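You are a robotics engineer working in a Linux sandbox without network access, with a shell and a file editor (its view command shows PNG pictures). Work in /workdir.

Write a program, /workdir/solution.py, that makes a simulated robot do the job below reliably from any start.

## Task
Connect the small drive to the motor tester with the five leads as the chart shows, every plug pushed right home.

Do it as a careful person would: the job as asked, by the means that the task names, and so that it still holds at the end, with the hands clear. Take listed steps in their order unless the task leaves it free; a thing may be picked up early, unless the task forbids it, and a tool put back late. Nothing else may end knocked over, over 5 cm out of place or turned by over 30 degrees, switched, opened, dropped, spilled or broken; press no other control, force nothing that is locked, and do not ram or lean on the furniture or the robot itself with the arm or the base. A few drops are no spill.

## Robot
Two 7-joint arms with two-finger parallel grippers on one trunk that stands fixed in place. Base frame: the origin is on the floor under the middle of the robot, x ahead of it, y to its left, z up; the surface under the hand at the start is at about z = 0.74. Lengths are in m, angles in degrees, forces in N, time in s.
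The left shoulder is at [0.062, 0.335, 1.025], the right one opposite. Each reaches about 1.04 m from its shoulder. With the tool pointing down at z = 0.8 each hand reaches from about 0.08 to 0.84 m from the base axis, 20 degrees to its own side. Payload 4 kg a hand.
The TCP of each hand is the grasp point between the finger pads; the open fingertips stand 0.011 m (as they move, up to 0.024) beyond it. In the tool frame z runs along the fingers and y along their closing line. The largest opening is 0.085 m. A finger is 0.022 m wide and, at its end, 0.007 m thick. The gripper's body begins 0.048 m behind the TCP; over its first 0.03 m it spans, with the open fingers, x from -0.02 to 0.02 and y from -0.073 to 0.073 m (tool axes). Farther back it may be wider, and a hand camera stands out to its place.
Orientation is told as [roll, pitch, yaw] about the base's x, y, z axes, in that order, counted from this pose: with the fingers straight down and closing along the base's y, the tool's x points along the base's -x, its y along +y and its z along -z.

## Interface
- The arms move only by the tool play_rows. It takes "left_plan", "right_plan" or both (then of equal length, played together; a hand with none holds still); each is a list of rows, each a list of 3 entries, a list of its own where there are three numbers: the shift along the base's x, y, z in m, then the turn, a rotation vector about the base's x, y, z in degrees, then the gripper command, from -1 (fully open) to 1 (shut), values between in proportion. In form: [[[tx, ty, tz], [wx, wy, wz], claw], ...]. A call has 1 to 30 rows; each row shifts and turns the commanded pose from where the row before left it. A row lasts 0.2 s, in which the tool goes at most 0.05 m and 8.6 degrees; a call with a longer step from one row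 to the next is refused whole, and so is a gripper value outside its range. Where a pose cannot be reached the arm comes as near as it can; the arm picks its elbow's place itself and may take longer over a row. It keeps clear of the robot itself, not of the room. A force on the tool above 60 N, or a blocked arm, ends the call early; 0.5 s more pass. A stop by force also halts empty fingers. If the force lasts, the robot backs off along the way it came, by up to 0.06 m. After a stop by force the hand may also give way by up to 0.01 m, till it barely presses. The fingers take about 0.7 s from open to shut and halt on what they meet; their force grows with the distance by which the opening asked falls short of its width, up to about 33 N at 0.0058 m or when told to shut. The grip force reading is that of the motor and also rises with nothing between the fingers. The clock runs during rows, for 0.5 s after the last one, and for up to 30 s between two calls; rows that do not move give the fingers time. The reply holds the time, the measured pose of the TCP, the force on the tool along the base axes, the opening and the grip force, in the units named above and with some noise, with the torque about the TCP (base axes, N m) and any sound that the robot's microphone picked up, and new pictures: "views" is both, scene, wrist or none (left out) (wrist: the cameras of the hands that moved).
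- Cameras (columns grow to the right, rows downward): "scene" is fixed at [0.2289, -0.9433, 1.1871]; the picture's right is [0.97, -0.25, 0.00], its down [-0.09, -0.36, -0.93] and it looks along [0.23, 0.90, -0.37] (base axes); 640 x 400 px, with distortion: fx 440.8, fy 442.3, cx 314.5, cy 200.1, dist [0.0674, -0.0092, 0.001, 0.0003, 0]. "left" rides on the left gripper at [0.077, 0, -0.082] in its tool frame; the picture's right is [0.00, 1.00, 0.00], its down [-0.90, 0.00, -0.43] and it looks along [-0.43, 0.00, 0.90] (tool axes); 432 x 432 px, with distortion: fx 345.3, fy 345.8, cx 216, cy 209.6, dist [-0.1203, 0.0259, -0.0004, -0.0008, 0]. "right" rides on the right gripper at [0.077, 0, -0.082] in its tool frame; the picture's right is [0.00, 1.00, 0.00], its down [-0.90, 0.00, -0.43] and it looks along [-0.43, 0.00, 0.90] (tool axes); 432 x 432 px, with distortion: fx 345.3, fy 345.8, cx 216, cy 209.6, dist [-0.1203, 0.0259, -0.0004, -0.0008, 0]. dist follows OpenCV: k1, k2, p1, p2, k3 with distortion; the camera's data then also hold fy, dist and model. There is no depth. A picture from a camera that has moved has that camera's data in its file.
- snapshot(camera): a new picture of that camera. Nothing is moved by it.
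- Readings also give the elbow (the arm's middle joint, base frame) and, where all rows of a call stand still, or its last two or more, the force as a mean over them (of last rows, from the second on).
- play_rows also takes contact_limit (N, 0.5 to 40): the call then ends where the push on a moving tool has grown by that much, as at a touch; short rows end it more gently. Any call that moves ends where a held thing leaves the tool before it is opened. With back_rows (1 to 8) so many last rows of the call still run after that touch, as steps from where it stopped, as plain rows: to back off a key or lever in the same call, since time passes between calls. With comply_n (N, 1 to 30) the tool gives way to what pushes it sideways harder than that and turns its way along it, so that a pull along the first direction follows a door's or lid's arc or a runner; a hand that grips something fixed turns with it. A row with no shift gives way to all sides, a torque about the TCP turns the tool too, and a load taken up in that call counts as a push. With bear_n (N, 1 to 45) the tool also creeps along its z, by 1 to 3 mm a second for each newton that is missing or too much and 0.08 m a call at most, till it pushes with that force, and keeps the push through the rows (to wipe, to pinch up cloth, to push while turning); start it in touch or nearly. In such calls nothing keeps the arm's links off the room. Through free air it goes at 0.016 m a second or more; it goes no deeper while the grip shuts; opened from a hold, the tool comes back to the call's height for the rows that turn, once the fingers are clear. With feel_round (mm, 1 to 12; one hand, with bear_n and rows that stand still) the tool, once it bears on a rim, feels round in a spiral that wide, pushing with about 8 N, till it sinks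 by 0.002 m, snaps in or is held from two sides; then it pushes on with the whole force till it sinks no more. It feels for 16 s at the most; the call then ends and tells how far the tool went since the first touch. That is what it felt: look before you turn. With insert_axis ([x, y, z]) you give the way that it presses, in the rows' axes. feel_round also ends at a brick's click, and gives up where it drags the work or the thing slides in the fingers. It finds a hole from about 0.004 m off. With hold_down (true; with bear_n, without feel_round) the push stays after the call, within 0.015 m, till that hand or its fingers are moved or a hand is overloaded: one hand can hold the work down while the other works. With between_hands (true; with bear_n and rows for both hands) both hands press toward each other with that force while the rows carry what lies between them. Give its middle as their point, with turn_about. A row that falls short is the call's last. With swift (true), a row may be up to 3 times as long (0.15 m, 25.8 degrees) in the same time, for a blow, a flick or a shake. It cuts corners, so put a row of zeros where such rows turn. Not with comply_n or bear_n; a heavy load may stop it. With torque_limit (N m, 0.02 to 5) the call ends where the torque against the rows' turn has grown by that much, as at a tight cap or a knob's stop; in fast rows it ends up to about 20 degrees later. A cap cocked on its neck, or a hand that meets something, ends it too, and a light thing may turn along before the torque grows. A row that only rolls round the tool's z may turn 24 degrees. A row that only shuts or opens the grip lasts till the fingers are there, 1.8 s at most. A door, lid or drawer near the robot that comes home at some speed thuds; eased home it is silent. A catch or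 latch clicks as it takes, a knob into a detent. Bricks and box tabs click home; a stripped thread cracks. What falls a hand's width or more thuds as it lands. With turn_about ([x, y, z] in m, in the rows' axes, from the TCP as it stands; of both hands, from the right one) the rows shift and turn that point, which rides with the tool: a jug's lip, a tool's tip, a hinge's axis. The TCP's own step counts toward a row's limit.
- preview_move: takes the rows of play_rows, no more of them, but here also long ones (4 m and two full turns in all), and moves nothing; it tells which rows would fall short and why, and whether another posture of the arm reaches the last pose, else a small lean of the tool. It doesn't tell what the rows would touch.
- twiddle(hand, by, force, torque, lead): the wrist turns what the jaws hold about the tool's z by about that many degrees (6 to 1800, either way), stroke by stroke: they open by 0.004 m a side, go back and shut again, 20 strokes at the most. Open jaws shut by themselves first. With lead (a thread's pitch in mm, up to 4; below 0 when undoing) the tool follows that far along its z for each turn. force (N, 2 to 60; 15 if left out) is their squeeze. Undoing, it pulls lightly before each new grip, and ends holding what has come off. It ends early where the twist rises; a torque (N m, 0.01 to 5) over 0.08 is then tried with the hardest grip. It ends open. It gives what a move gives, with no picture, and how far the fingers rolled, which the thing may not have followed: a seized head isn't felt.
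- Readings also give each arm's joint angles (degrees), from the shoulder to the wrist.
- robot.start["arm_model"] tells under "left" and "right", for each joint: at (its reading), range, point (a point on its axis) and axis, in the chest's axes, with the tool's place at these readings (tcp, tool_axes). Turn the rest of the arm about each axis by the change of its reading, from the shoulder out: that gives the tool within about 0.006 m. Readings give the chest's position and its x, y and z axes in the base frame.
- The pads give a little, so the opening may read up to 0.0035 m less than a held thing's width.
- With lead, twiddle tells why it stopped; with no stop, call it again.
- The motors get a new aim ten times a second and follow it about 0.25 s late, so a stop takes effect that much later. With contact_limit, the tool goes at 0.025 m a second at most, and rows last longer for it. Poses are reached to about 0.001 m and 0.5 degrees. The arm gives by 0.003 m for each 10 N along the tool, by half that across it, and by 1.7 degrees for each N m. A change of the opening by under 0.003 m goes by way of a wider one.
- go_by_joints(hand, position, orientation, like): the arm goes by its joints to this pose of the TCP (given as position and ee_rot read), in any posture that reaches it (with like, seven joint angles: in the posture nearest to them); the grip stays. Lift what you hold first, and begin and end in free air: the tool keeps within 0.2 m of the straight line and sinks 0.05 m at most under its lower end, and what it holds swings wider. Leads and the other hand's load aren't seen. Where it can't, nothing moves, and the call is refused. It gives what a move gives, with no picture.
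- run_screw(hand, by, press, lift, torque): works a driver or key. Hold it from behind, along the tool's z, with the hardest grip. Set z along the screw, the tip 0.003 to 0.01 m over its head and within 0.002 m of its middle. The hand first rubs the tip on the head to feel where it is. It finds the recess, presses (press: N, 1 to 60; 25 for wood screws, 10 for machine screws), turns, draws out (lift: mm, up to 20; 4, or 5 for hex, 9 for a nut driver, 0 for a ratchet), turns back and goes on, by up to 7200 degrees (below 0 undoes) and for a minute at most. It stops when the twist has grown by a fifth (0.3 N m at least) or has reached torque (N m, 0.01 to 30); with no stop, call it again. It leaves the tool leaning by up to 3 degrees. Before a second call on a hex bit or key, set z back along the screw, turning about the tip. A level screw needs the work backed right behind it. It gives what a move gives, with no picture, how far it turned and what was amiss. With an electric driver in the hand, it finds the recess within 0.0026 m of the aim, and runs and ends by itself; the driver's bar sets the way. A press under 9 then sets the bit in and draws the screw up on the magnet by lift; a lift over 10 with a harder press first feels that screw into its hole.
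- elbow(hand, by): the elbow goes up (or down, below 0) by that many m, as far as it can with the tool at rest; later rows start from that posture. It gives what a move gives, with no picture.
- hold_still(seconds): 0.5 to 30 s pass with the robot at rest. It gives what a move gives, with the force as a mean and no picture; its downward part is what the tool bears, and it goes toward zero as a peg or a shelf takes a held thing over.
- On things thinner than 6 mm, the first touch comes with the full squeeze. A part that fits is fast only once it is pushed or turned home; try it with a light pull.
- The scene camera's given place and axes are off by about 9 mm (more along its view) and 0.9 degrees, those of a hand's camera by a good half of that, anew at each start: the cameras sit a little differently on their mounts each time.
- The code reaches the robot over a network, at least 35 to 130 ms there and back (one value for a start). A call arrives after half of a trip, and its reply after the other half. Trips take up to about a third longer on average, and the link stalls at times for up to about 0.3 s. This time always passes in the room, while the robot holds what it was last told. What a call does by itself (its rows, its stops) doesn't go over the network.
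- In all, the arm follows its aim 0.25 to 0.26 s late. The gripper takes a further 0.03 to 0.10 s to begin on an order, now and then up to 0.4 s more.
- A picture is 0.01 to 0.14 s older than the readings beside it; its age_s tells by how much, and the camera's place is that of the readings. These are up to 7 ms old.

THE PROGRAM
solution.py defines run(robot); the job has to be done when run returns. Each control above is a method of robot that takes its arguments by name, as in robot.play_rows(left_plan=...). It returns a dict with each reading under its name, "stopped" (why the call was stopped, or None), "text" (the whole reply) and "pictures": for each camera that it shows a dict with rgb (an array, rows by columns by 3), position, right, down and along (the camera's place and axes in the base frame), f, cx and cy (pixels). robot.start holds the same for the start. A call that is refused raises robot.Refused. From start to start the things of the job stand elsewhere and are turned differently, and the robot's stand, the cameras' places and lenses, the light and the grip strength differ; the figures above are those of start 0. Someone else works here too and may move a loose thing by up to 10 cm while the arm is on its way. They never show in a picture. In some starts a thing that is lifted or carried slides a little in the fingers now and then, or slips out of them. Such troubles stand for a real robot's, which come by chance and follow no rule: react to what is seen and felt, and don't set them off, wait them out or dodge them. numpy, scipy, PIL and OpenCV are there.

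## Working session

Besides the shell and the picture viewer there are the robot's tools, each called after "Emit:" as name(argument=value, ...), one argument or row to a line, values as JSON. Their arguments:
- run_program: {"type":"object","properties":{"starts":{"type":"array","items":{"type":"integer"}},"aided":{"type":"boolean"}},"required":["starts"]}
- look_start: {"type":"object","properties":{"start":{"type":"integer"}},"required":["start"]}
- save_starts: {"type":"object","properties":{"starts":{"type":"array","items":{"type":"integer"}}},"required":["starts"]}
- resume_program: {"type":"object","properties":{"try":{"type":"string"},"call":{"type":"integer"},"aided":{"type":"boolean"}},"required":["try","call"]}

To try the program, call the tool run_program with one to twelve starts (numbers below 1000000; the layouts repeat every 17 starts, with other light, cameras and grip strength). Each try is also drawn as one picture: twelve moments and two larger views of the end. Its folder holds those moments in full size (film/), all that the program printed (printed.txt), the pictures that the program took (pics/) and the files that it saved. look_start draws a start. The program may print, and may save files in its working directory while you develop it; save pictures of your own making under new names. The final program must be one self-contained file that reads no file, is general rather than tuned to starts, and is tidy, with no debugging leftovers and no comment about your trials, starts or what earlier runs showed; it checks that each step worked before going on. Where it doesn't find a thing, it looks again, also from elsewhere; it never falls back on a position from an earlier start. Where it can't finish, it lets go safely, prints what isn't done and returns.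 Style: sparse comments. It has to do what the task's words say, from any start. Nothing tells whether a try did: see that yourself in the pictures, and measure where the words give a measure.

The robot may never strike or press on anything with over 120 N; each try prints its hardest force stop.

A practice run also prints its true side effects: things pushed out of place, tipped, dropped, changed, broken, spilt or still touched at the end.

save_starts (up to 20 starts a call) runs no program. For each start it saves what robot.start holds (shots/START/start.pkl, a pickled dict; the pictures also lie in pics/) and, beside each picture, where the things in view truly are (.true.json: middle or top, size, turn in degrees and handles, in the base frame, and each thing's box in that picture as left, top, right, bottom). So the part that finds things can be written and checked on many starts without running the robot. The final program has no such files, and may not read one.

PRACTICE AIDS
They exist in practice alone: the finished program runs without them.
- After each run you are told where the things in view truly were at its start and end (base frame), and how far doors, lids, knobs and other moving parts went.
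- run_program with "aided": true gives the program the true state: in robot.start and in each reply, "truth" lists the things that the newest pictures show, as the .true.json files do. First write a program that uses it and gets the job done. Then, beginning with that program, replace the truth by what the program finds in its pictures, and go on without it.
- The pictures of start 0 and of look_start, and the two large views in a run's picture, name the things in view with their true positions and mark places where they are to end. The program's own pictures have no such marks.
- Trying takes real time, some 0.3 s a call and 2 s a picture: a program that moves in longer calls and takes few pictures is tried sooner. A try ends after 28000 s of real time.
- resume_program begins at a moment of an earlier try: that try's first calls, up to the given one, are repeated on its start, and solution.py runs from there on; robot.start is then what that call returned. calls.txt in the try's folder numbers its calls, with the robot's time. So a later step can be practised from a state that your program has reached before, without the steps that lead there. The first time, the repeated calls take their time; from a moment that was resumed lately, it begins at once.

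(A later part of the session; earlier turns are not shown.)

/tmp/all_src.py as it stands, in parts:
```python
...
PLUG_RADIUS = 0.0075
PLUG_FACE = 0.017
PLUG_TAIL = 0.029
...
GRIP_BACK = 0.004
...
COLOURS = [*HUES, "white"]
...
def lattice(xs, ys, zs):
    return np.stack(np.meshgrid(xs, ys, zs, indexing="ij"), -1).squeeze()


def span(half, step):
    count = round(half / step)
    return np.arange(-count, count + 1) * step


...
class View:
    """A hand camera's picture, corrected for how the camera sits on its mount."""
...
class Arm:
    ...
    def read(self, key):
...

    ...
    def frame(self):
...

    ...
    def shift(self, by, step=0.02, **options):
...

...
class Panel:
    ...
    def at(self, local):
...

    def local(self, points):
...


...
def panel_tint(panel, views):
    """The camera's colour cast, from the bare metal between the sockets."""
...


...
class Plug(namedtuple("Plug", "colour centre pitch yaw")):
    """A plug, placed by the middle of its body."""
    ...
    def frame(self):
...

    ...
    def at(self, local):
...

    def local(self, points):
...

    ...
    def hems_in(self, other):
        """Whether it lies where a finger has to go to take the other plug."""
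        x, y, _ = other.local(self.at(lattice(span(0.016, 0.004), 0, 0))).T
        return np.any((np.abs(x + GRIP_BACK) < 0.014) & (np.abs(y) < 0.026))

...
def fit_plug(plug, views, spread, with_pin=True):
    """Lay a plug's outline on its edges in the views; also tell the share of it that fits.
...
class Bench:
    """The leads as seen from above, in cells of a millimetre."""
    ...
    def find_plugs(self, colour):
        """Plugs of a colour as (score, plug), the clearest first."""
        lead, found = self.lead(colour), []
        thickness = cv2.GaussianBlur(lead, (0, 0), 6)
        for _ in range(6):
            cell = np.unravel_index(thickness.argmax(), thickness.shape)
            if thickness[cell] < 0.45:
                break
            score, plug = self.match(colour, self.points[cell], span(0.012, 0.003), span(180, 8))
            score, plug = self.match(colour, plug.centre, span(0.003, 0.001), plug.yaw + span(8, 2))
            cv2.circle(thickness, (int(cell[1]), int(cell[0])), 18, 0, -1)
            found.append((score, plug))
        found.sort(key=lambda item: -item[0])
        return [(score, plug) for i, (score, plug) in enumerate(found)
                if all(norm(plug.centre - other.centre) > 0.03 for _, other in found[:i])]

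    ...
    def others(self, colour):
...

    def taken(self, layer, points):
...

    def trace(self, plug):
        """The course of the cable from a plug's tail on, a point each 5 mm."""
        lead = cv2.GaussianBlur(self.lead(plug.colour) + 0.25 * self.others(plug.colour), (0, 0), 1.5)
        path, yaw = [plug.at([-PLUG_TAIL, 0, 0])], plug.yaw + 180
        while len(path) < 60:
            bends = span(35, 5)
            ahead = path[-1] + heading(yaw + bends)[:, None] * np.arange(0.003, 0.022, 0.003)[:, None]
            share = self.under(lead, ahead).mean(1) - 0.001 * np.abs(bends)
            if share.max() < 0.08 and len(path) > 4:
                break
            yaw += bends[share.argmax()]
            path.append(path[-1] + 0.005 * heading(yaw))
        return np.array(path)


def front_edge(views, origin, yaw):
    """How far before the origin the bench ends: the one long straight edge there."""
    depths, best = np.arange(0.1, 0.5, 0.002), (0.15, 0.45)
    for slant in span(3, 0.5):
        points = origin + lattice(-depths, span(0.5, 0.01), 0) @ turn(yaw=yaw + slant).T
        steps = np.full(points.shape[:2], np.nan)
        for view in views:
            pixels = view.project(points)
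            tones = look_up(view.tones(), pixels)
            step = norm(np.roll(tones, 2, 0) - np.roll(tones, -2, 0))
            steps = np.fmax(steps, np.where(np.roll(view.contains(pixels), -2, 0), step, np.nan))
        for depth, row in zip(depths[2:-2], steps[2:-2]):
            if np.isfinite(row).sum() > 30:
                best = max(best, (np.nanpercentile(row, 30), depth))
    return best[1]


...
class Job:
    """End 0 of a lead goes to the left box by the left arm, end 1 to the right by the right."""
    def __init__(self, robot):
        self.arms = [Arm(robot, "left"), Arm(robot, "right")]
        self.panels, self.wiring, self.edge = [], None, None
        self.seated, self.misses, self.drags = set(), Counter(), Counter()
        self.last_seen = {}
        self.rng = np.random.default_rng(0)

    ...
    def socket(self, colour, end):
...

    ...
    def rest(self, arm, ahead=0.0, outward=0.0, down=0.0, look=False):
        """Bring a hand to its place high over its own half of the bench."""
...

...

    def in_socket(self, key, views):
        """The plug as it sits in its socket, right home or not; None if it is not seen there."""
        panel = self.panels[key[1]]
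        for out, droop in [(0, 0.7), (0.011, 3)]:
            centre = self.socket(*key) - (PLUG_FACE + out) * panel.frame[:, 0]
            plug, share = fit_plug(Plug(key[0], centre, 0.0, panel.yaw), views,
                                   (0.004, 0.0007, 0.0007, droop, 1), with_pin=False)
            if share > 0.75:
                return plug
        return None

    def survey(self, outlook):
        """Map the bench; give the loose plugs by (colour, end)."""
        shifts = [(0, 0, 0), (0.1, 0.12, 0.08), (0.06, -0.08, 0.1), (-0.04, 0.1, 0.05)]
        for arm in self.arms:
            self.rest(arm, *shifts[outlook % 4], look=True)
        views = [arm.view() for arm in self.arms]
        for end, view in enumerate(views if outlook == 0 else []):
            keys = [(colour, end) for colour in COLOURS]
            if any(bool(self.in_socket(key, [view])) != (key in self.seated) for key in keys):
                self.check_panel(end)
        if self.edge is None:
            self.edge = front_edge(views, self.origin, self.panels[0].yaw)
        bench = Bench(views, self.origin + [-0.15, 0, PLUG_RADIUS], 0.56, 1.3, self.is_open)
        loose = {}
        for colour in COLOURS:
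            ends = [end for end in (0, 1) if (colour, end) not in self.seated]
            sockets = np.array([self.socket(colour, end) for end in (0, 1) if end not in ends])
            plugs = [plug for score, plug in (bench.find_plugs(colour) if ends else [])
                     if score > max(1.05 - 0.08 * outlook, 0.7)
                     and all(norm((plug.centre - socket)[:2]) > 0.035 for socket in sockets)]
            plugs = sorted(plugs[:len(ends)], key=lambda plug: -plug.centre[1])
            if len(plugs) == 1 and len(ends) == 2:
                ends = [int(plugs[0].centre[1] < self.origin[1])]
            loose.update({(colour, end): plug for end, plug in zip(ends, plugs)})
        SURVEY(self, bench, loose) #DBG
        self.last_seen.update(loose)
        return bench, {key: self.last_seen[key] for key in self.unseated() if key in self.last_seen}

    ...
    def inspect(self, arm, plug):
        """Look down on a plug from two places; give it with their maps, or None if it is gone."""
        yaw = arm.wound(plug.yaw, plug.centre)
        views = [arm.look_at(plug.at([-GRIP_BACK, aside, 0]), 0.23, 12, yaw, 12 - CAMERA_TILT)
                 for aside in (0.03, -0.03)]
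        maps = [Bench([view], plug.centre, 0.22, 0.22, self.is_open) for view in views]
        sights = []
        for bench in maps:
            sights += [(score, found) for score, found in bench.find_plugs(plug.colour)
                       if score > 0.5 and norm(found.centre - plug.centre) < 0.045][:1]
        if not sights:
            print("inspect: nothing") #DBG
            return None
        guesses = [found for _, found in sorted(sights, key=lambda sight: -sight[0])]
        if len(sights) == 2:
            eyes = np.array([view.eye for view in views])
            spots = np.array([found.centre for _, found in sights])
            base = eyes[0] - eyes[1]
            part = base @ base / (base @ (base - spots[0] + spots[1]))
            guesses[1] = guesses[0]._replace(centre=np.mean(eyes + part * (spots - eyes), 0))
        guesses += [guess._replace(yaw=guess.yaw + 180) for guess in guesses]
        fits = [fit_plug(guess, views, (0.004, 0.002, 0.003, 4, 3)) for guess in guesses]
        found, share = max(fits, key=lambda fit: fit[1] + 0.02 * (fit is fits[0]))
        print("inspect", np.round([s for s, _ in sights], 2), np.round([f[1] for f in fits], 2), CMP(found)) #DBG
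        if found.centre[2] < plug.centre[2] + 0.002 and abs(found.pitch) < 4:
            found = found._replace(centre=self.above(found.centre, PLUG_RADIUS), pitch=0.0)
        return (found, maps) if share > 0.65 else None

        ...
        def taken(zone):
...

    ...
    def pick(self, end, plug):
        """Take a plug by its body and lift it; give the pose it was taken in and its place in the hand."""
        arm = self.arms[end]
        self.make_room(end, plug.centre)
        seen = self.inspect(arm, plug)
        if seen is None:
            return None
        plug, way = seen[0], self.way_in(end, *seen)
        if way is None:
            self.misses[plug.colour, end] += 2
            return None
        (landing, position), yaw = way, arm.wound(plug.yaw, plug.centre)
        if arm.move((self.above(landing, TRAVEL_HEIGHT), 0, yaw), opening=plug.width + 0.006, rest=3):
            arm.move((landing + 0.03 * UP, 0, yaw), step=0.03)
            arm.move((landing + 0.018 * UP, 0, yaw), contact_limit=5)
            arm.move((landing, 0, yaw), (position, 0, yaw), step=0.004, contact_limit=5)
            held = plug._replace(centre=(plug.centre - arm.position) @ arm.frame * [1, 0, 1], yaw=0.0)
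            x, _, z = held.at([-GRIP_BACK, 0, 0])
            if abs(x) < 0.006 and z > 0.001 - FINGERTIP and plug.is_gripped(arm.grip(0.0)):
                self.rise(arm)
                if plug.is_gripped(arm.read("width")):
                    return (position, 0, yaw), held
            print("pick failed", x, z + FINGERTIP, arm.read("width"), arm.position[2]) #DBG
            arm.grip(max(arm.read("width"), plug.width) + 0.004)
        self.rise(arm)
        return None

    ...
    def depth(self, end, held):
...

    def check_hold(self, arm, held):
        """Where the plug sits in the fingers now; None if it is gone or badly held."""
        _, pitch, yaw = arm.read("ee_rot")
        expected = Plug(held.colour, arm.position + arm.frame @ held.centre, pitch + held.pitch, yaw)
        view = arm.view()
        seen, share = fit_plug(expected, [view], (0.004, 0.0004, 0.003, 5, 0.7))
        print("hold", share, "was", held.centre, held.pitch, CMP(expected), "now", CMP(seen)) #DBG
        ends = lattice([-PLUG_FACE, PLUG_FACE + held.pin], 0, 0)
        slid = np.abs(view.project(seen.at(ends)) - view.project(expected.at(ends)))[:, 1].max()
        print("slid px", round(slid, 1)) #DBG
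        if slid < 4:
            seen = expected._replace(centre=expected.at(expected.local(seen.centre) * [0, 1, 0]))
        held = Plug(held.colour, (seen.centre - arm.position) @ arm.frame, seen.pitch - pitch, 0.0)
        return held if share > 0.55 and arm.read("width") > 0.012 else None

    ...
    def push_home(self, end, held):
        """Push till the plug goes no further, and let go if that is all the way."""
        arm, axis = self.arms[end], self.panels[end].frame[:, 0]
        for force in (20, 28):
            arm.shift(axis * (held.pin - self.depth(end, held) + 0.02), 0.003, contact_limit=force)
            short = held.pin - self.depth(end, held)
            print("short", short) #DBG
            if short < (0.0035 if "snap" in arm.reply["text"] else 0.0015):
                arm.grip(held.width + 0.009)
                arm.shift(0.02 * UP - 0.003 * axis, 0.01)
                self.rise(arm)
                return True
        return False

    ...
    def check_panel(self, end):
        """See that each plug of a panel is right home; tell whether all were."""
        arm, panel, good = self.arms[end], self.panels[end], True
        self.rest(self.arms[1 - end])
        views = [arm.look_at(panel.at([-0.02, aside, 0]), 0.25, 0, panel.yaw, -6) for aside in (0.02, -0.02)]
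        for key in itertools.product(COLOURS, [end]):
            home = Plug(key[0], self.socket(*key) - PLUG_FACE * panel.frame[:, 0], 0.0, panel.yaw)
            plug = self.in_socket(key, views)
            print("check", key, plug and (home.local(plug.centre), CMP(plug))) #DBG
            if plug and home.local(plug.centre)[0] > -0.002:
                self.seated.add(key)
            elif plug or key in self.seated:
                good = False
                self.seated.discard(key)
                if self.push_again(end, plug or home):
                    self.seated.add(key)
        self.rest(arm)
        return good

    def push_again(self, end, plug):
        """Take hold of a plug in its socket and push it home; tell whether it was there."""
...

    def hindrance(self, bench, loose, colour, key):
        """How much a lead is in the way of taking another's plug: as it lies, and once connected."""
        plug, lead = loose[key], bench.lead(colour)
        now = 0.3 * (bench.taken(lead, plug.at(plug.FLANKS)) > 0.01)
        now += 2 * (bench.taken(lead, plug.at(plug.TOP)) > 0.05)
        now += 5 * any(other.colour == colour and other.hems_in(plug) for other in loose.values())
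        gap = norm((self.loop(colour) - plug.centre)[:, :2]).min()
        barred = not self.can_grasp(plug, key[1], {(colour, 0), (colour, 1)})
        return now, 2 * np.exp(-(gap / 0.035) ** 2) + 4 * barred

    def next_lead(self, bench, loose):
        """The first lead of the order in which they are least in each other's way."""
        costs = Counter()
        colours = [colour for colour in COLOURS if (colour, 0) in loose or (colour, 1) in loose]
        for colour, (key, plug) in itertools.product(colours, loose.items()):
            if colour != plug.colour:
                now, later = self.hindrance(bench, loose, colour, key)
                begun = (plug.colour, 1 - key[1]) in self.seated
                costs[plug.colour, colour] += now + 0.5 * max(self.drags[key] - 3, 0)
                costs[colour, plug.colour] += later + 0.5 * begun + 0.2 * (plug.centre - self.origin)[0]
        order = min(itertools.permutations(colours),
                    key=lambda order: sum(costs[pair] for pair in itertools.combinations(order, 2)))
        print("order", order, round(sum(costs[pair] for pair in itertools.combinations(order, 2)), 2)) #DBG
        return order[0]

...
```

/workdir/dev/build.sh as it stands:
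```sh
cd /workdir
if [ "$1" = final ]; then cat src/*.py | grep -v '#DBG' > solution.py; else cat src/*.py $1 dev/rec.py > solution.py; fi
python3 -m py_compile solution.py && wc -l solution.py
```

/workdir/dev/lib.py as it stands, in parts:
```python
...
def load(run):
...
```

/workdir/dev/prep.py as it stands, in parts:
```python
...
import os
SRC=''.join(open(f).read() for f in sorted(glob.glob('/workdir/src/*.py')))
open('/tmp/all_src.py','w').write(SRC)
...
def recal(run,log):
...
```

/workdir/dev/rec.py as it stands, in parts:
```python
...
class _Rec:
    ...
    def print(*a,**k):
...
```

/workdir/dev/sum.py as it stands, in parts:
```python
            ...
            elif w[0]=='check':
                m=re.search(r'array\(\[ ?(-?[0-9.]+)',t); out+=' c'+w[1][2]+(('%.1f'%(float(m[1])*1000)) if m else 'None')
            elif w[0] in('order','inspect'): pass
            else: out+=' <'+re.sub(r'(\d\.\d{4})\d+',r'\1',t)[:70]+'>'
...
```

```bash
cd /workdir && cat > dev/ed.py <<'E'
def sub(f,a,b):
    s=open(f).read(); assert s.count(a)==1,(f,a,s.count(a)); open(f,'w').write(s.replace(a,b))
def between(f,a,b,new):
    s=open(f).read(); i=s.index(a); j=s.index(b,i) if b else len(s); open(f,'w').write(s[:i]+new+s[j:])
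A,B,C,D,J=['/workdir/src/'+n+'.py' for n in ('a_base','b_panel','c_chart','d_plug','e_job')]
E
python3 - <<'E'
exec(open('/workdir/dev/ed.py').read())
sub(D,'''the one long straight edge there."""
    depths, best = np.arange(0.1, 0.5, 0.002), (0.15, 0.45)''','''the first long straight edge there."""
    depths, edges = np.arange(0.1, 0.5, 0.002), [(0.45, 0.15)]''')
sub(D,'''                best = max(best, (np.nanpercentile(row, 30), depth))
    return best[1]''','''                edges.append((depth, np.nanpercentile(row, 30)))
    depths, steps = np.transpose(edges)
    first = depths[steps > min(0.25, 0.6 * steps.max())].min()
    return depths[np.argmax(steps * (depths < first + 0.012))]''')
sub(D,'''        thickness = cv2.GaussianBlur(lead, (0, 0), 6)
        for _ in range(6):''','''        thickness = cv2.GaussianBlur(lead, (0, 0), 6) - cv2.GaussianBlur(lead, (0, 0), 16)
        for _ in range(8):''')
sub(D,'thickness[cell] < 0.45','thickness[cell] < 0.28')
sub(D,'''        x, y, _ = other.local(self.at(lattice(span(0.016, 0.004), 0, 0))).T
        return np.any((np.abs(x + GRIP_BACK) < 0.014) & (np.abs(y) < 0.026))''','''        along = np.arange(-PLUG_TAIL, PLUG_FACE + self.pin, 0.002)
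        radius = np.where(np.abs(along) < PLUG_FACE, self.width / 2, 0.003)
        x, y, _ = other.local(self.at(lattice(along, 0, 0))).T
        return np.any((np.abs(x + GRIP_BACK) < 0.013) & (np.abs(y) < 0.018 + radius))''')
sub(J,'abs(found.pitch) < 4:','abs(found.pitch) < 5:')
between(J,'        if slid < 4:','        held = Plug(held.colour, (seen','''        if slid < 8:
            seen = seen._replace(centre=(seen.centre + expected.centre) / 2,
                                 pitch=(seen.pitch + expected.pitch) / 2)
''')
between(J,'        for force in (20, 28):','            print("short"','''        for force in (22, 30):
            arm.shift(axis * (held.pin - self.depth(end, held) + 0.02), 0.003, contact_limit=force)
            snapped = "snap" in arm.reply["text"]
            for _ in range(3):
                arm.shift(0.002 * axis, rest=3)
                print("press", arm.read("contact_force") @ axis) #DBG
                if arm.read("contact_force") @ axis < -7:
                    break
            short = held.pin - self.depth(end, held)
''')
sub(J,'0.0035 if "snap" in arm.reply["text"] else 0.0015','0.0035 if snapped else 0.0015')
sub(J,'''            keys = [(colour, end) for colour in COLOURS]
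            if any(bool(self.in_socket(key, [view])) != (key in self.seated) for key in keys):
''','''            gaps = {colour: self.gap((colour, end), [view]) for colour in COLOURS}
            if any(gap > 0.003 if (colour, end) in self.seated else gap < np.inf
                   for colour, gap in gaps.items()):
''')
between(J,'    def in_socket(','    def survey(','''    def in_socket(self, key, gap):
        panel = self.panels[key[1]]
        return Plug(key[0], self.socket(*key) - (PLUG_FACE + gap) * panel.frame[:, 0], 0.0, panel.yaw)

    def gap(self, key, views):
        """How far a plug is seen to stand out of its socket; infinite if it is not there."""
        for gap, droop in [(0, 0.7), (0.011, 3)]:
            plug, share = fit_plug(self.in_socket(key, gap), views,
                                   (0.004, 0.0007, 0.0007, droop, 1), with_pin=False)
            if share > 0.75:
                return -self.in_socket(key, 0).local(plug.centre)[0]
        return np.inf

''')
between(J,'            home = Plug(key[0]','        self.rest(arm)\n        return good','''            gap = self.gap(key, views)
            print("check", key, gap) #DBG
            if gap < 0.001 + 0.0005 * self.pushes[key]:
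                self.seated.add(key)
            elif gap < np.inf or key in self.seated:
                good = False
                self.seated.discard(key)
                self.pushes[key] = min(self.pushes[key] + 1, 2)
                if self.push_again(end, self.in_socket(key, gap if gap < np.inf else 0)):
                    self.seated.add(key)
''')
sub(J,'''        self.seated, self.misses, self.drags = set(), Counter(), Counter()
        self.last_seen = {}
''','''        self.seated, self.last_seen = set(), {}
        self.misses, self.drags, self.pushes = Counter(), Counter(), Counter()
''')
sub(J,'''            print("pick failed"''','''            elif arm.opening > 0:
                self.misses[plug.colour, end] += 1
            print("pick failed"''')
sub(J,'''    def hindrance(self, bench, loose, colour, key):''','''    def hindrance(self, bench, loose, colour, key):''')
sub(J,'''        now += 2 * (bench.taken(lead, plug.at(plug.TOP)) > 0.05)
''','''        now += 2 * (bench.taken(lead, plug.at(plug.TOP)) > 0.05)
        now += 0.7 * (bench.taken(lead, bench.trace(plug)[:40]) > 0)
''')
sub(J,'now + 0.5 * max(self.drags[key] - 3, 0)','now + 0.3 * self.misses[key] + 0.5 * max(self.drags[key] - 3, 0)')
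sub(D,'''        lead = cv2.GaussianBlur(self.lead(plug.colour) + 0.25 * self.others(plug.colour), (0, 0), 1.5)
''','''        lead = self.lead(plug.colour) + 0.25 * self.others(plug.colour)
        lead = cv2.GaussianBlur(lead, (0, 0), 1.5)
''')
f='/workdir/dev/sum.py'
between(f,"                m=re.search(r'array","            elif w[0] in('order'","                g=float(w[-1]); out+=' c'+w[1][2]+'%.1f'%(g*1000) if g>0.0006 else '.'\n            elif w[0]=='press': out+=' p%.0f'%-float(w[1])\n")
E
cat > dev/t_edge.py <<'E'
exec(open('/workdir/dev/prep.py').read())
import time
for run in sys.argv[1:]:
    log=load(run); C=recal(run,log); cal={h:(m,panel_tint(pn,vs)) for h,(pn,m,vs) in C.items()}
    R=[r for n,k,r in log if n=='snapshot'][:2]; V=[View(p,*cal[h]) for r in R for h,p in r['pictures'].items()]
    job=Job.__new__(Job); job.panels=[C['left'][0],C['right'][0]]
    job.edge=e=front_edge(V,job.origin,0)
    b=Bench(V,job.origin+[-0.15,0,PLUG_RADIUS],0.56,1.3,job.is_open); t=time.time()
    print(run,e,[np.round([s for s,p in b.find_plugs(c)],1).tolist().__len__() for c in COLOURS],np.round([[s for s,p in b.find_plugs(c)][:2][-1] for c in COLOURS],2),round(time.time()-t,1))
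E
python3 dev/t_edge.py runs/009* runs/008_start0; sh dev/build.sh
```

```text
runs/009_start1 0.31800000000000017 [2, 3, 2, 2, 2] [1.5  1.49 1.5  1.45 1.49] 1.3
runs/009_start15 0.31600000000000017 [2, 2, 2, 1, 2] [1.5  1.48 1.5  1.5  1.48] 1.1
runs/009_start4 0.31600000000000017 [2, 2, 5, 2, 3] [1.5  1.5  1.45 1.43 1.46] 1.4
runs/009_start6 0.31600000000000017 [2, 3, 2, 2, 2] [1.36 1.4  1.49 1.33 1.42] 1.6
runs/008_start0 0.31600000000000017 [2, 2, 2, 2, 2] [1.5  1.5  1.5  1.5  1.49] 1.3
1215 solution.py
```

Emit:
run_program(
  starts=[2,3,5,7,8,9,10,11,12,13,14,16],
  aided=true,
)

```text
start 2: the program ran to its end; ended at 531 s after 263 calls; force stops 0; side effects: none; picture: runs/010_start2/film.png
truly, at the start (base frame, m): blue lead middle [0.35, -0.024, 0.743]; blue plug middle [0.365, 0.258, 0.747], turned -3.0 degrees; blue plug middle [0.335, -0.305, 0.747], turned 177.0 degrees; white lead middle [0.457, -0.234, 0.743]; white plug middle [0.439, 0.045, 0.747], turned 5.0 degrees; white plug middle [0.486, -0.512, 0.747], turned -174.0 degrees; red lead middle [0.408, -0.032, 0.743]; red plug middle [0.404, 0.248, 0.747], turned 7.0 degrees; red plug middle [0.434, -0.306, 0.747], turned -159.0 degrees; green lead middle [0.585, -0.009, 0.743]; green plug middle [0.605, 0.273, 0.747], turned -4.0 degrees; green plug middle [0.565, -0.29, 0.747], turned 176.0 degrees; yellow lead middle [0.509, -0.136, 0.744]; yellow plug middle [0.566, 0.14, 0.747], turned -12.0 degrees; yellow plug middle [0.449, -0.411, 0.748], turned 166.0 degrees
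truly, at the end (base frame, m): blue lead middle [0.459, -0.073, 0.77]; blue plug middle [0.596, 0.05, 0.796], turned -90.0 degrees; blue plug middle [0.596, -0.205, 0.796], turned -90.0 degrees; white lead middle [0.469, -0.18, 0.773]; white plug middle [0.593, -0.039, 0.797], turned -91.0 degrees; white plug middle [0.594, -0.339, 0.796], turned -90.0 degrees; red lead middle [0.484, -0.061, 0.781]; red plug middle [0.596, 0.14, 0.796], turned -89.0 degrees; red plug middle [0.596, -0.25, 0.796], turned -90.0 degrees; green lead middle [0.478, -0.111, 0.789]; green plug middle [0.596, 0.005, 0.796], turned -90.0 degrees; green plug middle [0.596, -0.16, 0.796], turned 90.0 degrees; yellow lead middle [0.491, -0.102, 0.766]; yellow plug middle [0.596, 0.095, 0.796], turned -90.0 degrees; yellow plug middle [0.596, -0.295, 0.796], turned -90.0 degrees
All five leads are connected as the chart shows, and every plug is home.

start 3: the program ran to its end; ended at 568 s after 287 calls; force stops 0; side effects: none; picture: runs/010_start3/film.png
truly, at the start (base frame, m): blue lead middle [0.424, -0.189, 0.743]; blue plug middle [0.387, 0.091, 0.747], turned 8.0 degrees; blue plug middle [0.461, -0.469, 0.747], turned -172.0 degrees; white lead middle [0.434, -0.01, 0.744]; white plug middle [0.433, 0.27, 0.747], turned 1.0 degrees; white plug middle [0.415, -0.288, 0.748], turned 168.0 degrees; red lead middle [0.586, -0.214, 0.743]; red plug middle [0.637, 0.063, 0.747], turned -2.0 degrees; red plug middle [0.529, -0.489, 0.747], turned 170.0 degrees; green lead middle [0.573, 0.006, 0.744]; green plug middle [0.538, 0.284, 0.747], turned 8.0 degrees; green plug middle [0.643, -0.263, 0.747], turned -167.0 degrees; yellow lead middle [0.568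, -0.005, 0.744]; yellow plug middle [0.597, 0.274, 0.747], turned -6.0 degrees; yellow plug middle [0.585, -0.283, 0.748], turned -170.0 degrees
truly, at the end (base frame, m): blue lead middle [0.509, -0.073, 0.77]; blue plug middle [0.646, 0.05, 0.796], turned -90.0 degrees; blue plug middle [0.646, -0.205, 0.796], turned -90.0 degrees; white lead middle [0.517, -0.187, 0.766]; white plug middle [0.643, -0.04, 0.796], turned -90.0 degrees; white plug middle [0.644, -0.34, 0.795], turned -90.0 degrees; red lead middle [0.542, -0.064, 0.77]; red plug middle [0.646, 0.14, 0.796], turned -166.0 degrees; red plug middle [0.646, -0.249, 0.796], turned -91.0 degrees; green lead middle [0.511, -0.05, 0.768]; green plug middle [0.646, 0.005, 0.796], turned -90.0 degrees; green plug middle [0.646, -0.16, 0.796], turned 90.0 degrees; yellow lead middle [0.544, -0.108, 0.776]; yellow plug middle [0.646, 0.095, 0.796], turned -90.0 degrees; yellow plug middle [0.646, -0.295, 0.796], turned 90.0 degrees
All five leads are connected as the chart shows, and every plug is home.

start 5: the program ran to its end; ended at 504 s after 253 calls; force stops 0; side effects: none; picture: runs/010_start5/film.png
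truly, at the start (base frame, m): blue lead middle [0.337, -0.039, 0.743]; blue plug middle [0.343, 0.243, 0.747], turned -1.0 degrees; blue plug middle [0.332, -0.321, 0.747], turned 179.0 degrees; white lead middle [0.403, -0.04, 0.743]; white plug middle [0.403, 0.239, 0.747], turned 0.0 degrees; white plug middle [0.404, -0.32, 0.747], turned -180.0 degrees; red lead middle [0.535, -0.196, 0.743]; red plug middle [0.573, 0.082, 0.747], turned -1.0 degrees; red plug middle [0.487, -0.473, 0.747], turned 174.0 degrees; green lead middle [0.522, -0.092, 0.746]; green plug middle [0.484, 0.184, 0.747], turned -7.0 degrees; green plug middle [0.588, -0.363, 0.747], turned -173.0 degrees; yellow lead middle [0.486, 0.013, 0.745]; yellow plug middle [0.498, 0.293, 0.747], turned -178.0 degrees; yellow plug middle [0.521, -0.254, 0.753], turned 30.0 degrees
truly, at the end (base frame, m): blue lead middle [0.459, -0.074, 0.771]; blue plug middle [0.596, 0.05, 0.796], turned -90.0 degrees; blue plug middle [0.596, -0.205, 0.796], turned -90.0 degrees; white lead middle [0.465, -0.185, 0.771]; white plug middle [0.593, -0.039, 0.796], turned -90.0 degrees; white plug middle [0.594, -0.34, 0.796], turned -90.0 degrees; red lead middle [0.492, -0.067, 0.775]; red plug middle [0.596, 0.14, 0.796], turned -89.0 degrees; red plug middle [0.596, -0.25, 0.796], turned -90.0 degrees; green lead middle [0.462, -0.107, 0.767]; green plug middle [0.596, 0.005, 0.796], turned 59.0 degrees; green plug middle [0.596, -0.16, 0.796], turned -90.0 degrees; yellow lead middle [0.489, -0.095, 0.781]; yellow plug middle [0.596, 0.095, 0.796], turned 90.0 degrees; yellow plug middle [0.596, -0.295, 0.796], turned 90.0 degrees
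All five leads are connected as the chart shows, and every plug is home.

start 7: the program ran to its end; ended at 572 s after 279 calls; force stops 0; side effects: none; picture: runs/010_start7/film.png
truly, at the start (base frame, m): blue lead middle [0.402, -0.092, 0.743]; blue plug middle [0.404, 0.19, 0.747], turned 0.0 degrees; blue plug middle [0.399, -0.374, 0.747], turned 180.0 degrees; white lead middle [0.381, 0.002, 0.743]; white plug middle [0.375, 0.281, 0.747], turned 1.0 degrees; white plug middle [0.386, -0.278, 0.747], turned -179.0 degrees; red lead middle [0.584, 0.013, 0.743]; red plug middle [0.557, 0.294, 0.747], turned 6.0 degrees; red plug middle [0.611, -0.268, 0.747], turned -174.0 degrees; green lead middle [0.623, -0.16, 0.743]; green plug middle [0.622, 0.122, 0.747], turned 0.0 degrees; green plug middle [0.625, -0.442, 0.747], turned -180.0 degrees; yellow lead middle [0.64, -0.069, 0.743]; yellow plug middle [0.63, 0.213, 0.747], turned 2.0 degrees; yellow plug middle [0.65, -0.351, 0.747], turned -178.0 degrees
truly, at the end (base frame, m): blue lead middle [0.508, -0.076, 0.771]; blue plug middle [0.646, 0.05, 0.796], turned -90.0 degrees; blue plug middle [0.646, -0.205, 0.796], turned -90.0 degrees; white lead middle [0.514, -0.186, 0.775]; white plug middle [0.643, -0.04, 0.796], turned -90.0 degrees; white plug middle [0.643, -0.34, 0.797], turned -90.0 degrees; red lead middle [0.543, -0.055, 0.764]; red plug middle [0.646, 0.14, 0.796], turned -90.0 degrees; red plug middle [0.646, -0.25, 0.796], turned -90.0 degrees; green lead middle [0.502, -0.087, 0.765]; green plug middle [0.646, 0.005, 0.796], turned -90.0 degrees; green plug middle [0.646, -0.16, 0.796], turned -90.0 degrees; yellow lead middle [0.541, -0.098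, 0.766]; yellow plug middle [0.646, 0.095, 0.796], turned -90.0 degrees; yellow plug middle [0.646, -0.295, 0.796], turned -90.0 degrees
All five leads are connected as the chart shows, and every plug is home.

start 8: the program ran to its end; ended at 537 s after 262 calls; force stops 0; side effects: none; picture: runs/010_start8/film.png
truly, at the start (base frame, m): blue lead middle [0.403, 0.049, 0.743]; blue plug middle [0.403, 0.331, 0.747], turned 0.0 degrees; blue plug middle [0.403, -0.233, 0.747], turned 180.0 degrees; white lead middle [0.445, -0.077, 0.743]; white plug middle [0.443, 0.203, 0.747], turned 0.0 degrees; white plug middle [0.447, -0.356, 0.747], turned -180.0 degrees; red lead middle [0.498, 0.036, 0.743]; red plug middle [0.51, 0.317, 0.747], turned -2.0 degrees; red plug middle [0.488, -0.246, 0.747], turned 178.0 degrees; green lead middle [0.621, 0.053, 0.744]; green plug middle [0.629, 0.332, 0.747], turned -13.0 degrees; green plug middle [0.625, -0.228, 0.747], turned 177.0 degrees; yellow lead middle [0.632, 0.127, 0.745]; yellow plug middle [0.702, 0.399, 0.747], turned -24.0 degrees; yellow plug middle [0.58, -0.148, 0.748], turned 164.0 degrees
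truly, at the end (base frame, m): blue lead middle [0.51, 0.031, 0.768]; blue plug middle [0.646, 0.15, 0.796], turned -90.0 degrees; blue plug middle [0.646, -0.105, 0.796], turned -90.0 degrees; white lead middle [0.517, -0.089, 0.766]; white plug middle [0.643, 0.06, 0.797], turned -90.0 degrees; white plug middle [0.643, -0.24, 0.796], turned -90.0 degrees; red lead middle [0.538, 0.047, 0.767]; red plug middle [0.646, 0.24, 0.796], turned -90.0 degrees; red plug middle [0.646, -0.15, 0.796], turned -90.0 degrees; green lead middle [0.536, 0.027, 0.775]; green plug middle [0.645, 0.105, 0.796], turned -90.0 degrees; green plug middle [0.646, -0.06, 0.796], turned -139.0 degrees; yellow lead middle [0.544, 0.009, 0.769]; yellow plug middle [0.646, 0.195, 0.796], turned -90.0 degrees; yellow plug middle [0.646, -0.195, 0.796], turned 89.0 degrees
All five leads are connected as the chart shows, and every plug is home.

start 9: the program ran to its end; ended at 517 s after 254 calls; force stops 0; side effects: none; picture: runs/010_start9/film.png
truly, at the start (base frame, m): blue lead middle [0.351, -0.096, 0.743]; blue plug middle [0.353, 0.186, 0.747], turned 0.0 degrees; blue plug middle [0.35, -0.378, 0.747], turned 180.0 degrees; white lead middle [0.407, -0.143, 0.743]; white plug middle [0.402, 0.137, 0.747], turned 1.0 degrees; white plug middle [0.412, -0.422, 0.747], turned -179.0 degrees; red lead middle [0.452, -0.037, 0.743]; red plug middle [0.481, 0.244, 0.747], turned -6.0 degrees; red plug middle [0.424, -0.317, 0.747], turned 174.0 degrees; green lead middle [0.49, -0.185, 0.743]; green plug middle [0.49, 0.097, 0.747], turned 0.0 degrees; green plug middle [0.489, -0.467, 0.747], turned 180.0 degrees; yellow lead middle [0.593, -0.113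, 0.743]; yellow plug middle [0.587, 0.169, 0.747], turned 1.0 degrees; yellow plug middle [0.598, -0.395, 0.747], turned -179.0 degrees
truly, at the end (base frame, m): blue lead middle [0.458, -0.123, 0.77]; blue plug middle [0.596, 0.0, 0.796], turned -90.0 degrees; blue plug middle [0.596, -0.255, 0.796], turned -90.0 degrees; white lead middle [0.465, -0.237, 0.772]; white plug middle [0.593, -0.09, 0.796], turned -90.0 degrees; white plug middle [0.593, -0.39, 0.797], turned -90.0 degrees; red lead middle [0.491, -0.103, 0.767]; red plug middle [0.596, 0.09, 0.796], turned -90.0 degrees; red plug middle [0.596, -0.3, 0.796], turned -90.0 degrees; green lead middle [0.453, -0.142, 0.765]; green plug middle [0.596, -0.045, 0.796], turned -90.0 degrees; green plug middle [0.596, -0.21, 0.796], turned -90.0 degrees; yellow lead middle [0.492, -0.151, 0.765]; yellow plug middle [0.596, 0.045, 0.796], turned -90.0 degrees; yellow plug middle [0.596, -0.345, 0.796], turned -90.0 degrees
All five leads are connected as the chart shows, and every plug is home.

start 10: the program ran to its end; ended at 476 s after 251 calls; force stops 0; side effects: none; picture: runs/010_start10/film.png
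truly, at the start (base frame, m): blue lead middle [0.336, 0.074, 0.745]; blue plug middle [0.343, 0.356, 0.747], turned 0.0 degrees; blue plug middle [0.335, -0.207, 0.747], turned -171.0 degrees; white lead middle [0.36, -0.037, 0.743]; white plug middle [0.325, 0.235, 0.747], turned -4.0 degrees; white plug middle [0.399, -0.311, 0.747], turned -173.0 degrees; red lead middle [0.44, 0.1, 0.743]; red plug middle [0.425, 0.382, 0.747], turned 3.0 degrees; red plug middle [0.456, -0.181, 0.747], turned -177.0 degrees; green lead middle [0.502, 0.063, 0.743]; green plug middle [0.495, 0.345, 0.747], turned 1.0 degrees; green plug middle [0.508, -0.219, 0.747], turned -179.0 degrees; yellow lead middle [0.565, 0.098, 0.743]; yellow plug middle [0.56, 0.38, 0.747], turned 1.0 degrees; yellow plug middle [0.571, -0.184, 0.747], turned -179.0 degrees
truly, at the end (base frame, m): blue lead middle [0.458, 0.023, 0.768]; blue plug middle [0.596, 0.15, 0.796], turned -90.0 degrees; blue plug middle [0.596, -0.105, 0.796], turned -89.0 degrees; white lead middle [0.466, -0.09, 0.771]; white plug middle [0.593, 0.06, 0.796], turned -90.0 degrees; white plug middle [0.593, -0.24, 0.796], turned -90.0 degrees; red lead middle [0.493, 0.044, 0.764]; red plug middle [0.596, 0.24, 0.796], turned -90.0 degrees; red plug middle [0.596, -0.15, 0.796], turned -90.0 degrees; green lead middle [0.453, 0.029, 0.764]; green plug middle [0.596, 0.105, 0.796], turned -90.0 degrees; green plug middle [0.596, -0.06, 0.796], turned -90.0 degrees; yellow lead middle [0.491, 0.002, 0.763]; yellow plug middle [0.596, 0.195, 0.796], turned -90.0 degrees; yellow plug middle [0.596, -0.195, 0.796], turned -165.0 degrees
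All five leads are connected as the chart shows, and every plug is home.

start 11: the program ran to its end; ended at 473 s after 240 calls; force stops 0; side effects: none; picture: runs/010_start11/film.png
truly, at the start (base frame, m): blue lead middle [0.328, -0.027, 0.743]; blue plug middle [0.326, 0.255, 0.747], turned 0.0 degrees; blue plug middle [0.33, -0.309, 0.747], turned -180.0 degrees; white lead middle [0.421, 0.0, 0.743]; white plug middle [0.431, 0.279, 0.747], turned -2.0 degrees; white plug middle [0.411, -0.28, 0.747], turned 178.0 degrees; red lead middle [0.402, 0.087, 0.743]; red plug middle [0.427, 0.368, 0.747], turned -6.0 degrees; red plug middle [0.38, -0.195, 0.747], turned 175.0 degrees; green lead middle [0.537, -0.131, 0.743]; green plug middle [0.496, 0.148, 0.747], turned 8.0 degrees; green plug middle [0.578, -0.409, 0.747], turned -174.0 degrees; yellow lead middle [0.547, 0.015, 0.744]; yellow plug middle [0.559, 0.297, 0.747], turned -3.0 degrees; yellow plug middle [0.509, -0.263, 0.748], turned 163.0 degrees
truly, at the end (base frame, m): blue lead middle [0.459, -0.024, 0.77]; blue plug middle [0.596, 0.1, 0.796], turned -90.0 degrees; blue plug middle [0.596, -0.155, 0.796], turned -90.0 degrees; white lead middle [0.467, -0.137, 0.766]; white plug middle [0.593, 0.01, 0.796], turned -90.0 degrees; white plug middle [0.594, -0.29, 0.796], turned -90.0 degrees; red lead middle [0.489, -0.009, 0.777]; red plug middle [0.596, 0.19, 0.796], turned -90.0 degrees; red plug middle [0.596, -0.2, 0.796], turned -90.0 degrees; green lead middle [0.483, -0.077, 0.767]; green plug middle [0.596, 0.055, 0.796], turned 90.0 degrees; green plug middle [0.596, -0.11, 0.796], turned -90.0 degrees; yellow lead middle [0.49, -0.05,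 0.769]; yellow plug middle [0.596, 0.145, 0.796], turned -90.0 degrees; yellow plug middle [0.596, -0.245, 0.796], turned -90.0 degrees
All five leads are connected as the chart shows, and every plug is home.

start 12: the program ran to its end; ended at 553 s after 291 calls; force stops 0; side effects: none; picture: runs/010_start12/film.png
truly, at the start (base frame, m): blue lead middle [0.321, -0.05, 0.743]; blue plug middle [0.324, 0.232, 0.747], turned -1.0 degrees; blue plug middle [0.318, -0.332, 0.747], turned 179.0 degrees; white lead middle [0.344, -0.131, 0.743]; white plug middle [0.352, 0.148, 0.747], turned -2.0 degrees; white plug middle [0.336, -0.41, 0.747], turned 178.0 degrees; red lead middle [0.392, 0.051, 0.743]; red plug middle [0.392, 0.333, 0.747], turned 0.0 degrees; red plug middle [0.393, -0.231, 0.747], turned -180.0 degrees; green lead middle [0.487, -0.063, 0.743]; green plug middle [0.443, 0.214, 0.747], turned 10.0 degrees; green plug middle [0.546, -0.337, 0.747], turned -173.0 degrees; yellow lead middle [0.536, 0.054, 0.744]; yellow plug middle [0.59, 0.331, 0.747], turned -12.0 degrees; yellow plug middle [0.462, -0.217, 0.748], turned 160.0 degrees
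truly, at the end (base frame, m): blue lead middle [0.408, -0.027, 0.771]; blue plug middle [0.546, 0.1, 0.796], turned -90.0 degrees; blue plug middle [0.546, -0.155, 0.796], turned -90.0 degrees; white lead middle [0.415, -0.14, 0.769]; white plug middle [0.543, 0.01, 0.796], turned -90.0 degrees; white plug middle [0.543, -0.29, 0.795], turned -90.0 degrees; red lead middle [0.443, 0.008, 0.776]; red plug middle [0.546, 0.19, 0.796], turned -90.0 degrees; red plug middle [0.546, -0.199, 0.796], turned -91.0 degrees; green lead middle [0.409, -0.044, 0.766]; green plug middle [0.546, 0.055, 0.796], turned 90.0 degrees; green plug middle [0.546, -0.11, 0.796], turned -89.0 degrees; yellow lead middle [0.441, -0.045, 0.766]; yellow plug middle [0.546, 0.145, 0.796], turned -90.0 degrees; yellow plug middle [0.546, -0.245, 0.796], turned -90.0 degrees
All five leads are connected as the chart shows, and every plug is home.

start 13: the program ran to its end; ended at 508 s after 255 calls; force stops 0; side effects: none; picture: runs/010_start13/film.png
truly, at the start (base frame, m): blue lead middle [0.375, 0.107, 0.743]; blue plug middle [0.383, 0.389, 0.747], turned -2.0 degrees; blue plug middle [0.368, -0.175, 0.747], turned 178.0 degrees; white lead middle [0.433, -0.098, 0.743]; white plug middle [0.454, 0.18, 0.747], turned -5.0 degrees; white plug middle [0.413, -0.376, 0.747], turned 175.0 degrees; red lead middle [0.487, 0.086, 0.744]; red plug middle [0.508, 0.367, 0.747], turned -7.0 degrees; red plug middle [0.46, -0.194, 0.747], turned 165.0 degrees; green lead middle [0.554, -0.083, 0.743]; green plug middle [0.594, 0.195, 0.747], turned -9.0 degrees; green plug middle [0.504, -0.36, 0.747], turned 172.0 degrees; yellow lead middle [0.504, 0.082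, 0.745]; yellow plug middle [0.455, 0.36, 0.747], turned 9.0 degrees; yellow plug middle [0.56, -0.193, 0.748], turned -161.0 degrees
truly, at the end (base frame, m): blue lead middle [0.458, 0.03, 0.769]; blue plug middle [0.596, 0.15, 0.796], turned -90.0 degrees; blue plug middle [0.596, -0.105, 0.796], turned -90.0 degrees; white lead middle [0.467, -0.084, 0.765]; white plug middle [0.593, 0.06, 0.797], turned -90.0 degrees; white plug middle [0.593, -0.24, 0.795], turned -90.0 degrees; red lead middle [0.491, 0.046, 0.764]; red plug middle [0.596, 0.24, 0.796], turned -90.0 degrees; red plug middle [0.596, -0.15, 0.796], turned -90.0 degrees; green lead middle [0.469, -0.017, 0.767]; green plug middle [0.596, 0.105, 0.796], turned 118.0 degrees; green plug middle [0.596, -0.06, 0.796], turned -90.0 degrees; yellow lead middle [0.492, 0.0, 0.766]; yellow plug middle [0.596, 0.195, 0.796], turned -90.0 degrees; yellow plug middle [0.596, -0.195, 0.796], turned -90.0 degrees
All five leads are connected as the chart shows, and every plug is home.

start 14: the program ran to its end; ended at 539 s after 274 calls; force stops 0; side effects: none; picture: runs/010_start14/film.png
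truly, at the start (base frame, m): blue lead middle [0.284, 0.023, 0.743]; blue plug middle [0.298, -0.259, 0.747], turned -177.0 degrees; white lead middle [0.424, -0.055, 0.744]; white plug middle [0.469, 0.22, 0.748], turned -15.0 degrees; white plug middle [0.387, -0.332, 0.747], turned 172.0 degrees; red lead middle [0.39, 0.107, 0.743]; red plug middle [0.392, 0.389, 0.747], turned 0.0 degrees; red plug middle [0.388, -0.175, 0.747], turned 180.0 degrees; green lead middle [0.545, -0.118, 0.743]; green plug middle [0.548, 0.164, 0.747], turned -1.0 degrees; green plug middle [0.542, -0.4, 0.747], turned 179.0 degrees; yellow lead middle [0.458, 0.02, 0.743]; yellow plug middle [0.451, 0.301, 0.747], turned -6.0 degrees; yellow plug middle [0.466, -0.262, 0.747], turned -179.0 degrees; wiring chart middle [0.843, 0.0, 0.963], turned -90.0 degrees
truly, at the end (base frame, m): blue lead middle [0.409, 0.025, 0.768]; blue plug middle [0.546, 0.15, 0.796], turned -90.0 degrees; blue plug middle [0.546, -0.105, 0.796], turned -90.0 degrees; white lead middle [0.419, -0.081, 0.765]; white plug middle [0.543, 0.06, 0.796], turned -90.0 degrees; white plug middle [0.543, -0.24, 0.796], turned -90.0 degrees; red lead middle [0.438, 0.044, 0.773]; red plug middle [0.546, 0.24, 0.796], turned -89.0 degrees; red plug middle [0.546, -0.15, 0.796], turned -90.0 degrees; green lead middle [0.425, -0.034, 0.768]; green plug middle [0.546, 0.105, 0.796], turned -90.0 degrees; green plug middle [0.546, -0.06, 0.796], turned -90.0 degrees; yellow lead middle [0.439, 0.0, 0.77]; yellow plug middle [0.546, 0.195, 0.796], turned -90.0 degrees; yellow plug middle [0.546, -0.195, 0.796], turned -90.0 degrees
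All five leads are connected as the chart shows, and every plug is home.

start 16: the program ran to its end; ended at 558 s after 273 calls; force stops 0; side effects: none; picture: runs/010_start16/film.png
truly, at the start (base frame, m): blue lead middle [0.391, 0.088, 0.743]; blue plug middle [0.439, 0.366, 0.747], turned -10.0 degrees; blue plug middle [0.343, -0.19, 0.747], turned 170.0 degrees; white lead middle [0.484, 0.1, 0.743]; white plug middle [0.492, 0.372, 0.747], turned 15.0 degrees; white plug middle [0.468, -0.17, 0.747], turned -165.0 degrees; red lead middle [0.511, -0.105, 0.743]; red plug middle [0.592, 0.165, 0.747], turned -16.0 degrees; red plug middle [0.448, -0.379, 0.747], turned 173.0 degrees; green lead middle [0.472, -0.049, 0.746]; green plug middle [0.465, 0.232, 0.747], turned -7.0 degrees; green plug middle [0.501, -0.329, 0.747], turned -178.0 degrees; yellow lead middle [0.556, 0.079, 0.745]; yellow plug middle [0.593, 0.359, 0.747], turned -7.0 degrees; yellow plug middle [0.516, -0.2, 0.747], turned 172.0 degrees
truly, at the end (base frame, m): blue lead middle [0.458, 0.027, 0.77]; blue plug middle [0.596, 0.15, 0.796], turned -90.0 degrees; blue plug middle [0.596, -0.105, 0.796], turned -90.0 degrees; white lead middle [0.47, -0.083, 0.764]; white plug middle [0.593, 0.06, 0.795], turned -90.0 degrees; white plug middle [0.594, -0.24, 0.796], turned -90.0 degrees; red lead middle [0.491, 0.036, 0.77]; red plug middle [0.596, 0.24, 0.796], turned 91.0 degrees; red plug middle [0.596, -0.15, 0.796], turned -90.0 degrees; green lead middle [0.48, -0.023, 0.77]; green plug middle [0.596, 0.105, 0.796], turned 90.0 degrees; green plug middle [0.596, -0.06, 0.796], turned -90.0 degrees; yellow lead middle [0.489, 0.001, 0.77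]; yellow plug middle [0.596, 0.195, 0.796], turned -90.0 degrees; yellow plug middle [0.596, -0.195, 0.796], turned 90.0 degrees
All five leads are connected as the chart shows, and every plug is home.
```

```bash
cd /workdir; cp -r src src_v2; python3 dev/sum.py runs/010* > /tmp/s.txt; grep -cE '^[0-9]+ [a-z]+[01] h[0-9./]+ d[5-7]\.[0-9] \* p[0-9]+( p[0-9]+)? s-[0-9.]+$' /tmp/s.txt; grep -vE '^[0-9]+ [a-z]+[01]( w0\.../0.00)? h[0-9./]+ d[4-7]\.[0-9] \* p-?[0-9]+( p[0-9]+)* s-[0-9.]+$' /tmp/s.txt | sed 's/<All five.*/OK/' | awk '/DRAG [01]\.[0-9]$/ && !/miss/ {next} {print}'
```

```text
57
== runs/010_start10

5 red1 h0.72/5.6 d8.6 * p2 p4 p9 s-2.9
11 blue1 h0.73/2.2 d7.2 * p4 p7 s-2.4.......... OK
== runs/010_start11

1 green1 h0.67/2.4 d1.3 d12.5 * p6 p9 s-0.5
7 white0 h0.74/7.3 d2.8 d11.6 * p6 p11 s-0.7
8 white1 h0.66/2.5 d1.0 d8.1 * p5 p7 p10 s0.4
10 blue1 h0.69/2.0 d5.7 * p5 p9 s-0.7.......... OK
== runs/010_start12

2 yellow0
3 yellow0
4 yellow0
5 yellow1 w0.20/0.00 h0.73/1.6 d2.0 d16.4 * p3 p8 s-1.4
11 white1 h0.66/1.3 d5.2 * p6 p7 s0.1
14 yellow0 DRAG 2.7 POP crinf cyinf...
16 yellow0 h0.81/3.4 d6.7 * p5 p8 s-1.4.......... OK
== runs/010_start13

1 yellow1 DRAG 2.5
10 white0 h0.73/4.2 d2.9 d9.6 * p6 p9 s-0.2
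12 blue1 h0.76/1.5 d7.5 * p5 p8 s-1.3.......... OK
== runs/010_start14

4 miss green 1 yellow0 h0.76/3.7 d6.6 * p5 p10 s-0.2
5 miss green 1 white0 DRAG 1.2
6 miss green 1 yellow1 h0.76/3.0 d6.8 * p5 p8 s-1.5
7 miss green 1 red0 h0.72/4.4 d6.3 * p5 p9 s-0.5
8 miss green 1 red1 w0.08/0.00 h0.84/6.3 d6.1 * p4 p8 s-0.1
9 miss green 1 white1 h0.64/1.6 d6.8 * p5 p8 s-0.5
10 miss green 1 white0 h0.79/5.7 d6.3 * p7 s0.7
11 miss green 1 green1 <inspect: nothing>
12 miss green 1 green0 h0.73/3.3 d6.6 * p6 p9 s-0.5
15 blue0 h0.73/2.0 d6.1 * p5 p9 s-0.2.......... OK
== runs/010_start16

1 red0 DRAG 2.3
9 white0 h0.81/19.0 d3.8 d8.4 p4 p7 s1.1
12 blue1 h0.74/0.6 d7.1 * p4 p8 s-1.5.... cw2.1 * p6 p10 s0.4......... cw0.7..... OK
== runs/010_start2

11 white0 h0.76/4.7 d2.3 d10.9 * p6 p9 s-0.1
12 blue0 h0.69/5.6 d2.6 d14.3 * p5 p10 s-1.2
13 blue1 h0.69/1.1 d3.0 d14.6 * p6 p8 s-1.0.......... OK
== runs/010_start3

2 red0 DRAG 2.0
9 yellow1 w0.12/0.00 h0.69/23.5 d5.9 p2 p8 s7.2 p36 s3.3 h0.52/2.5 THUD
12 white1 h0.67/3.4 d2.1 d9.0 * p8 s-0.0
14 blue0 h0.71/1.0 d6.7 * p6 p9 s-0.8.......... OK
== runs/010_start5

3 green1 h0.89/3.5 d6.3 * p7 s0.2
9 white0 h0.79/5.3 d2.2 d11.1 * p4 p10 s0.4
12 blue1 h0.84/5.9 d6.6 * p5 p10 s-0.6.... cw0.8..... OK
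== runs/010_start7

2 green0 DRAG 2.5
13 blue0 h0.68/5.4 d1.0 d13.9 * p4 p6 p10 s-1.6
15 white1 h0.72/8.7 d4.0 * d14.4 p4 p10 s-1.9.......... OK
== runs/010_start8

4 yellow0 REACH h0.82/2.6 d7.3 * p7 s-0.7
5 yellow1 w0.15/0.00 h0.77/7.5 d5.7 * p6 p10 s0.4
6 green0 h0.72/3.2 d0.7 d12.7 * p-2 p0 p6 s0.3
7 green1 h0.73/6.4 d-0.5 d12.6 * p5 p10 s0.8
9 red0 h0.70/7.6 d0.8 d14.1 * p6 p11 s-0.6
10 white0 h0.74/2.7 d3.4 * d12.6 p6 p10 s-0.1
11 white1 h0.74/5.8 d5.9 * p8 s0.2
13 blue1 h0.75/10.2 d7.4 * p6 p8 s-1.6.......... OK
== runs/010_start9

5 yellow0 h0.85/5.0 d8.6 * p5 p9 s-1.7
9 white0 h0.75/4.3 d5.4 * p5 p8 s0.2
10 white1 h0.71/2.6 d2.0 * d12.4 p6 p10 s-0.5
12 blue1 h0.72/1.6 d6.7 * p6 p10 s-1.2.......... OK
```

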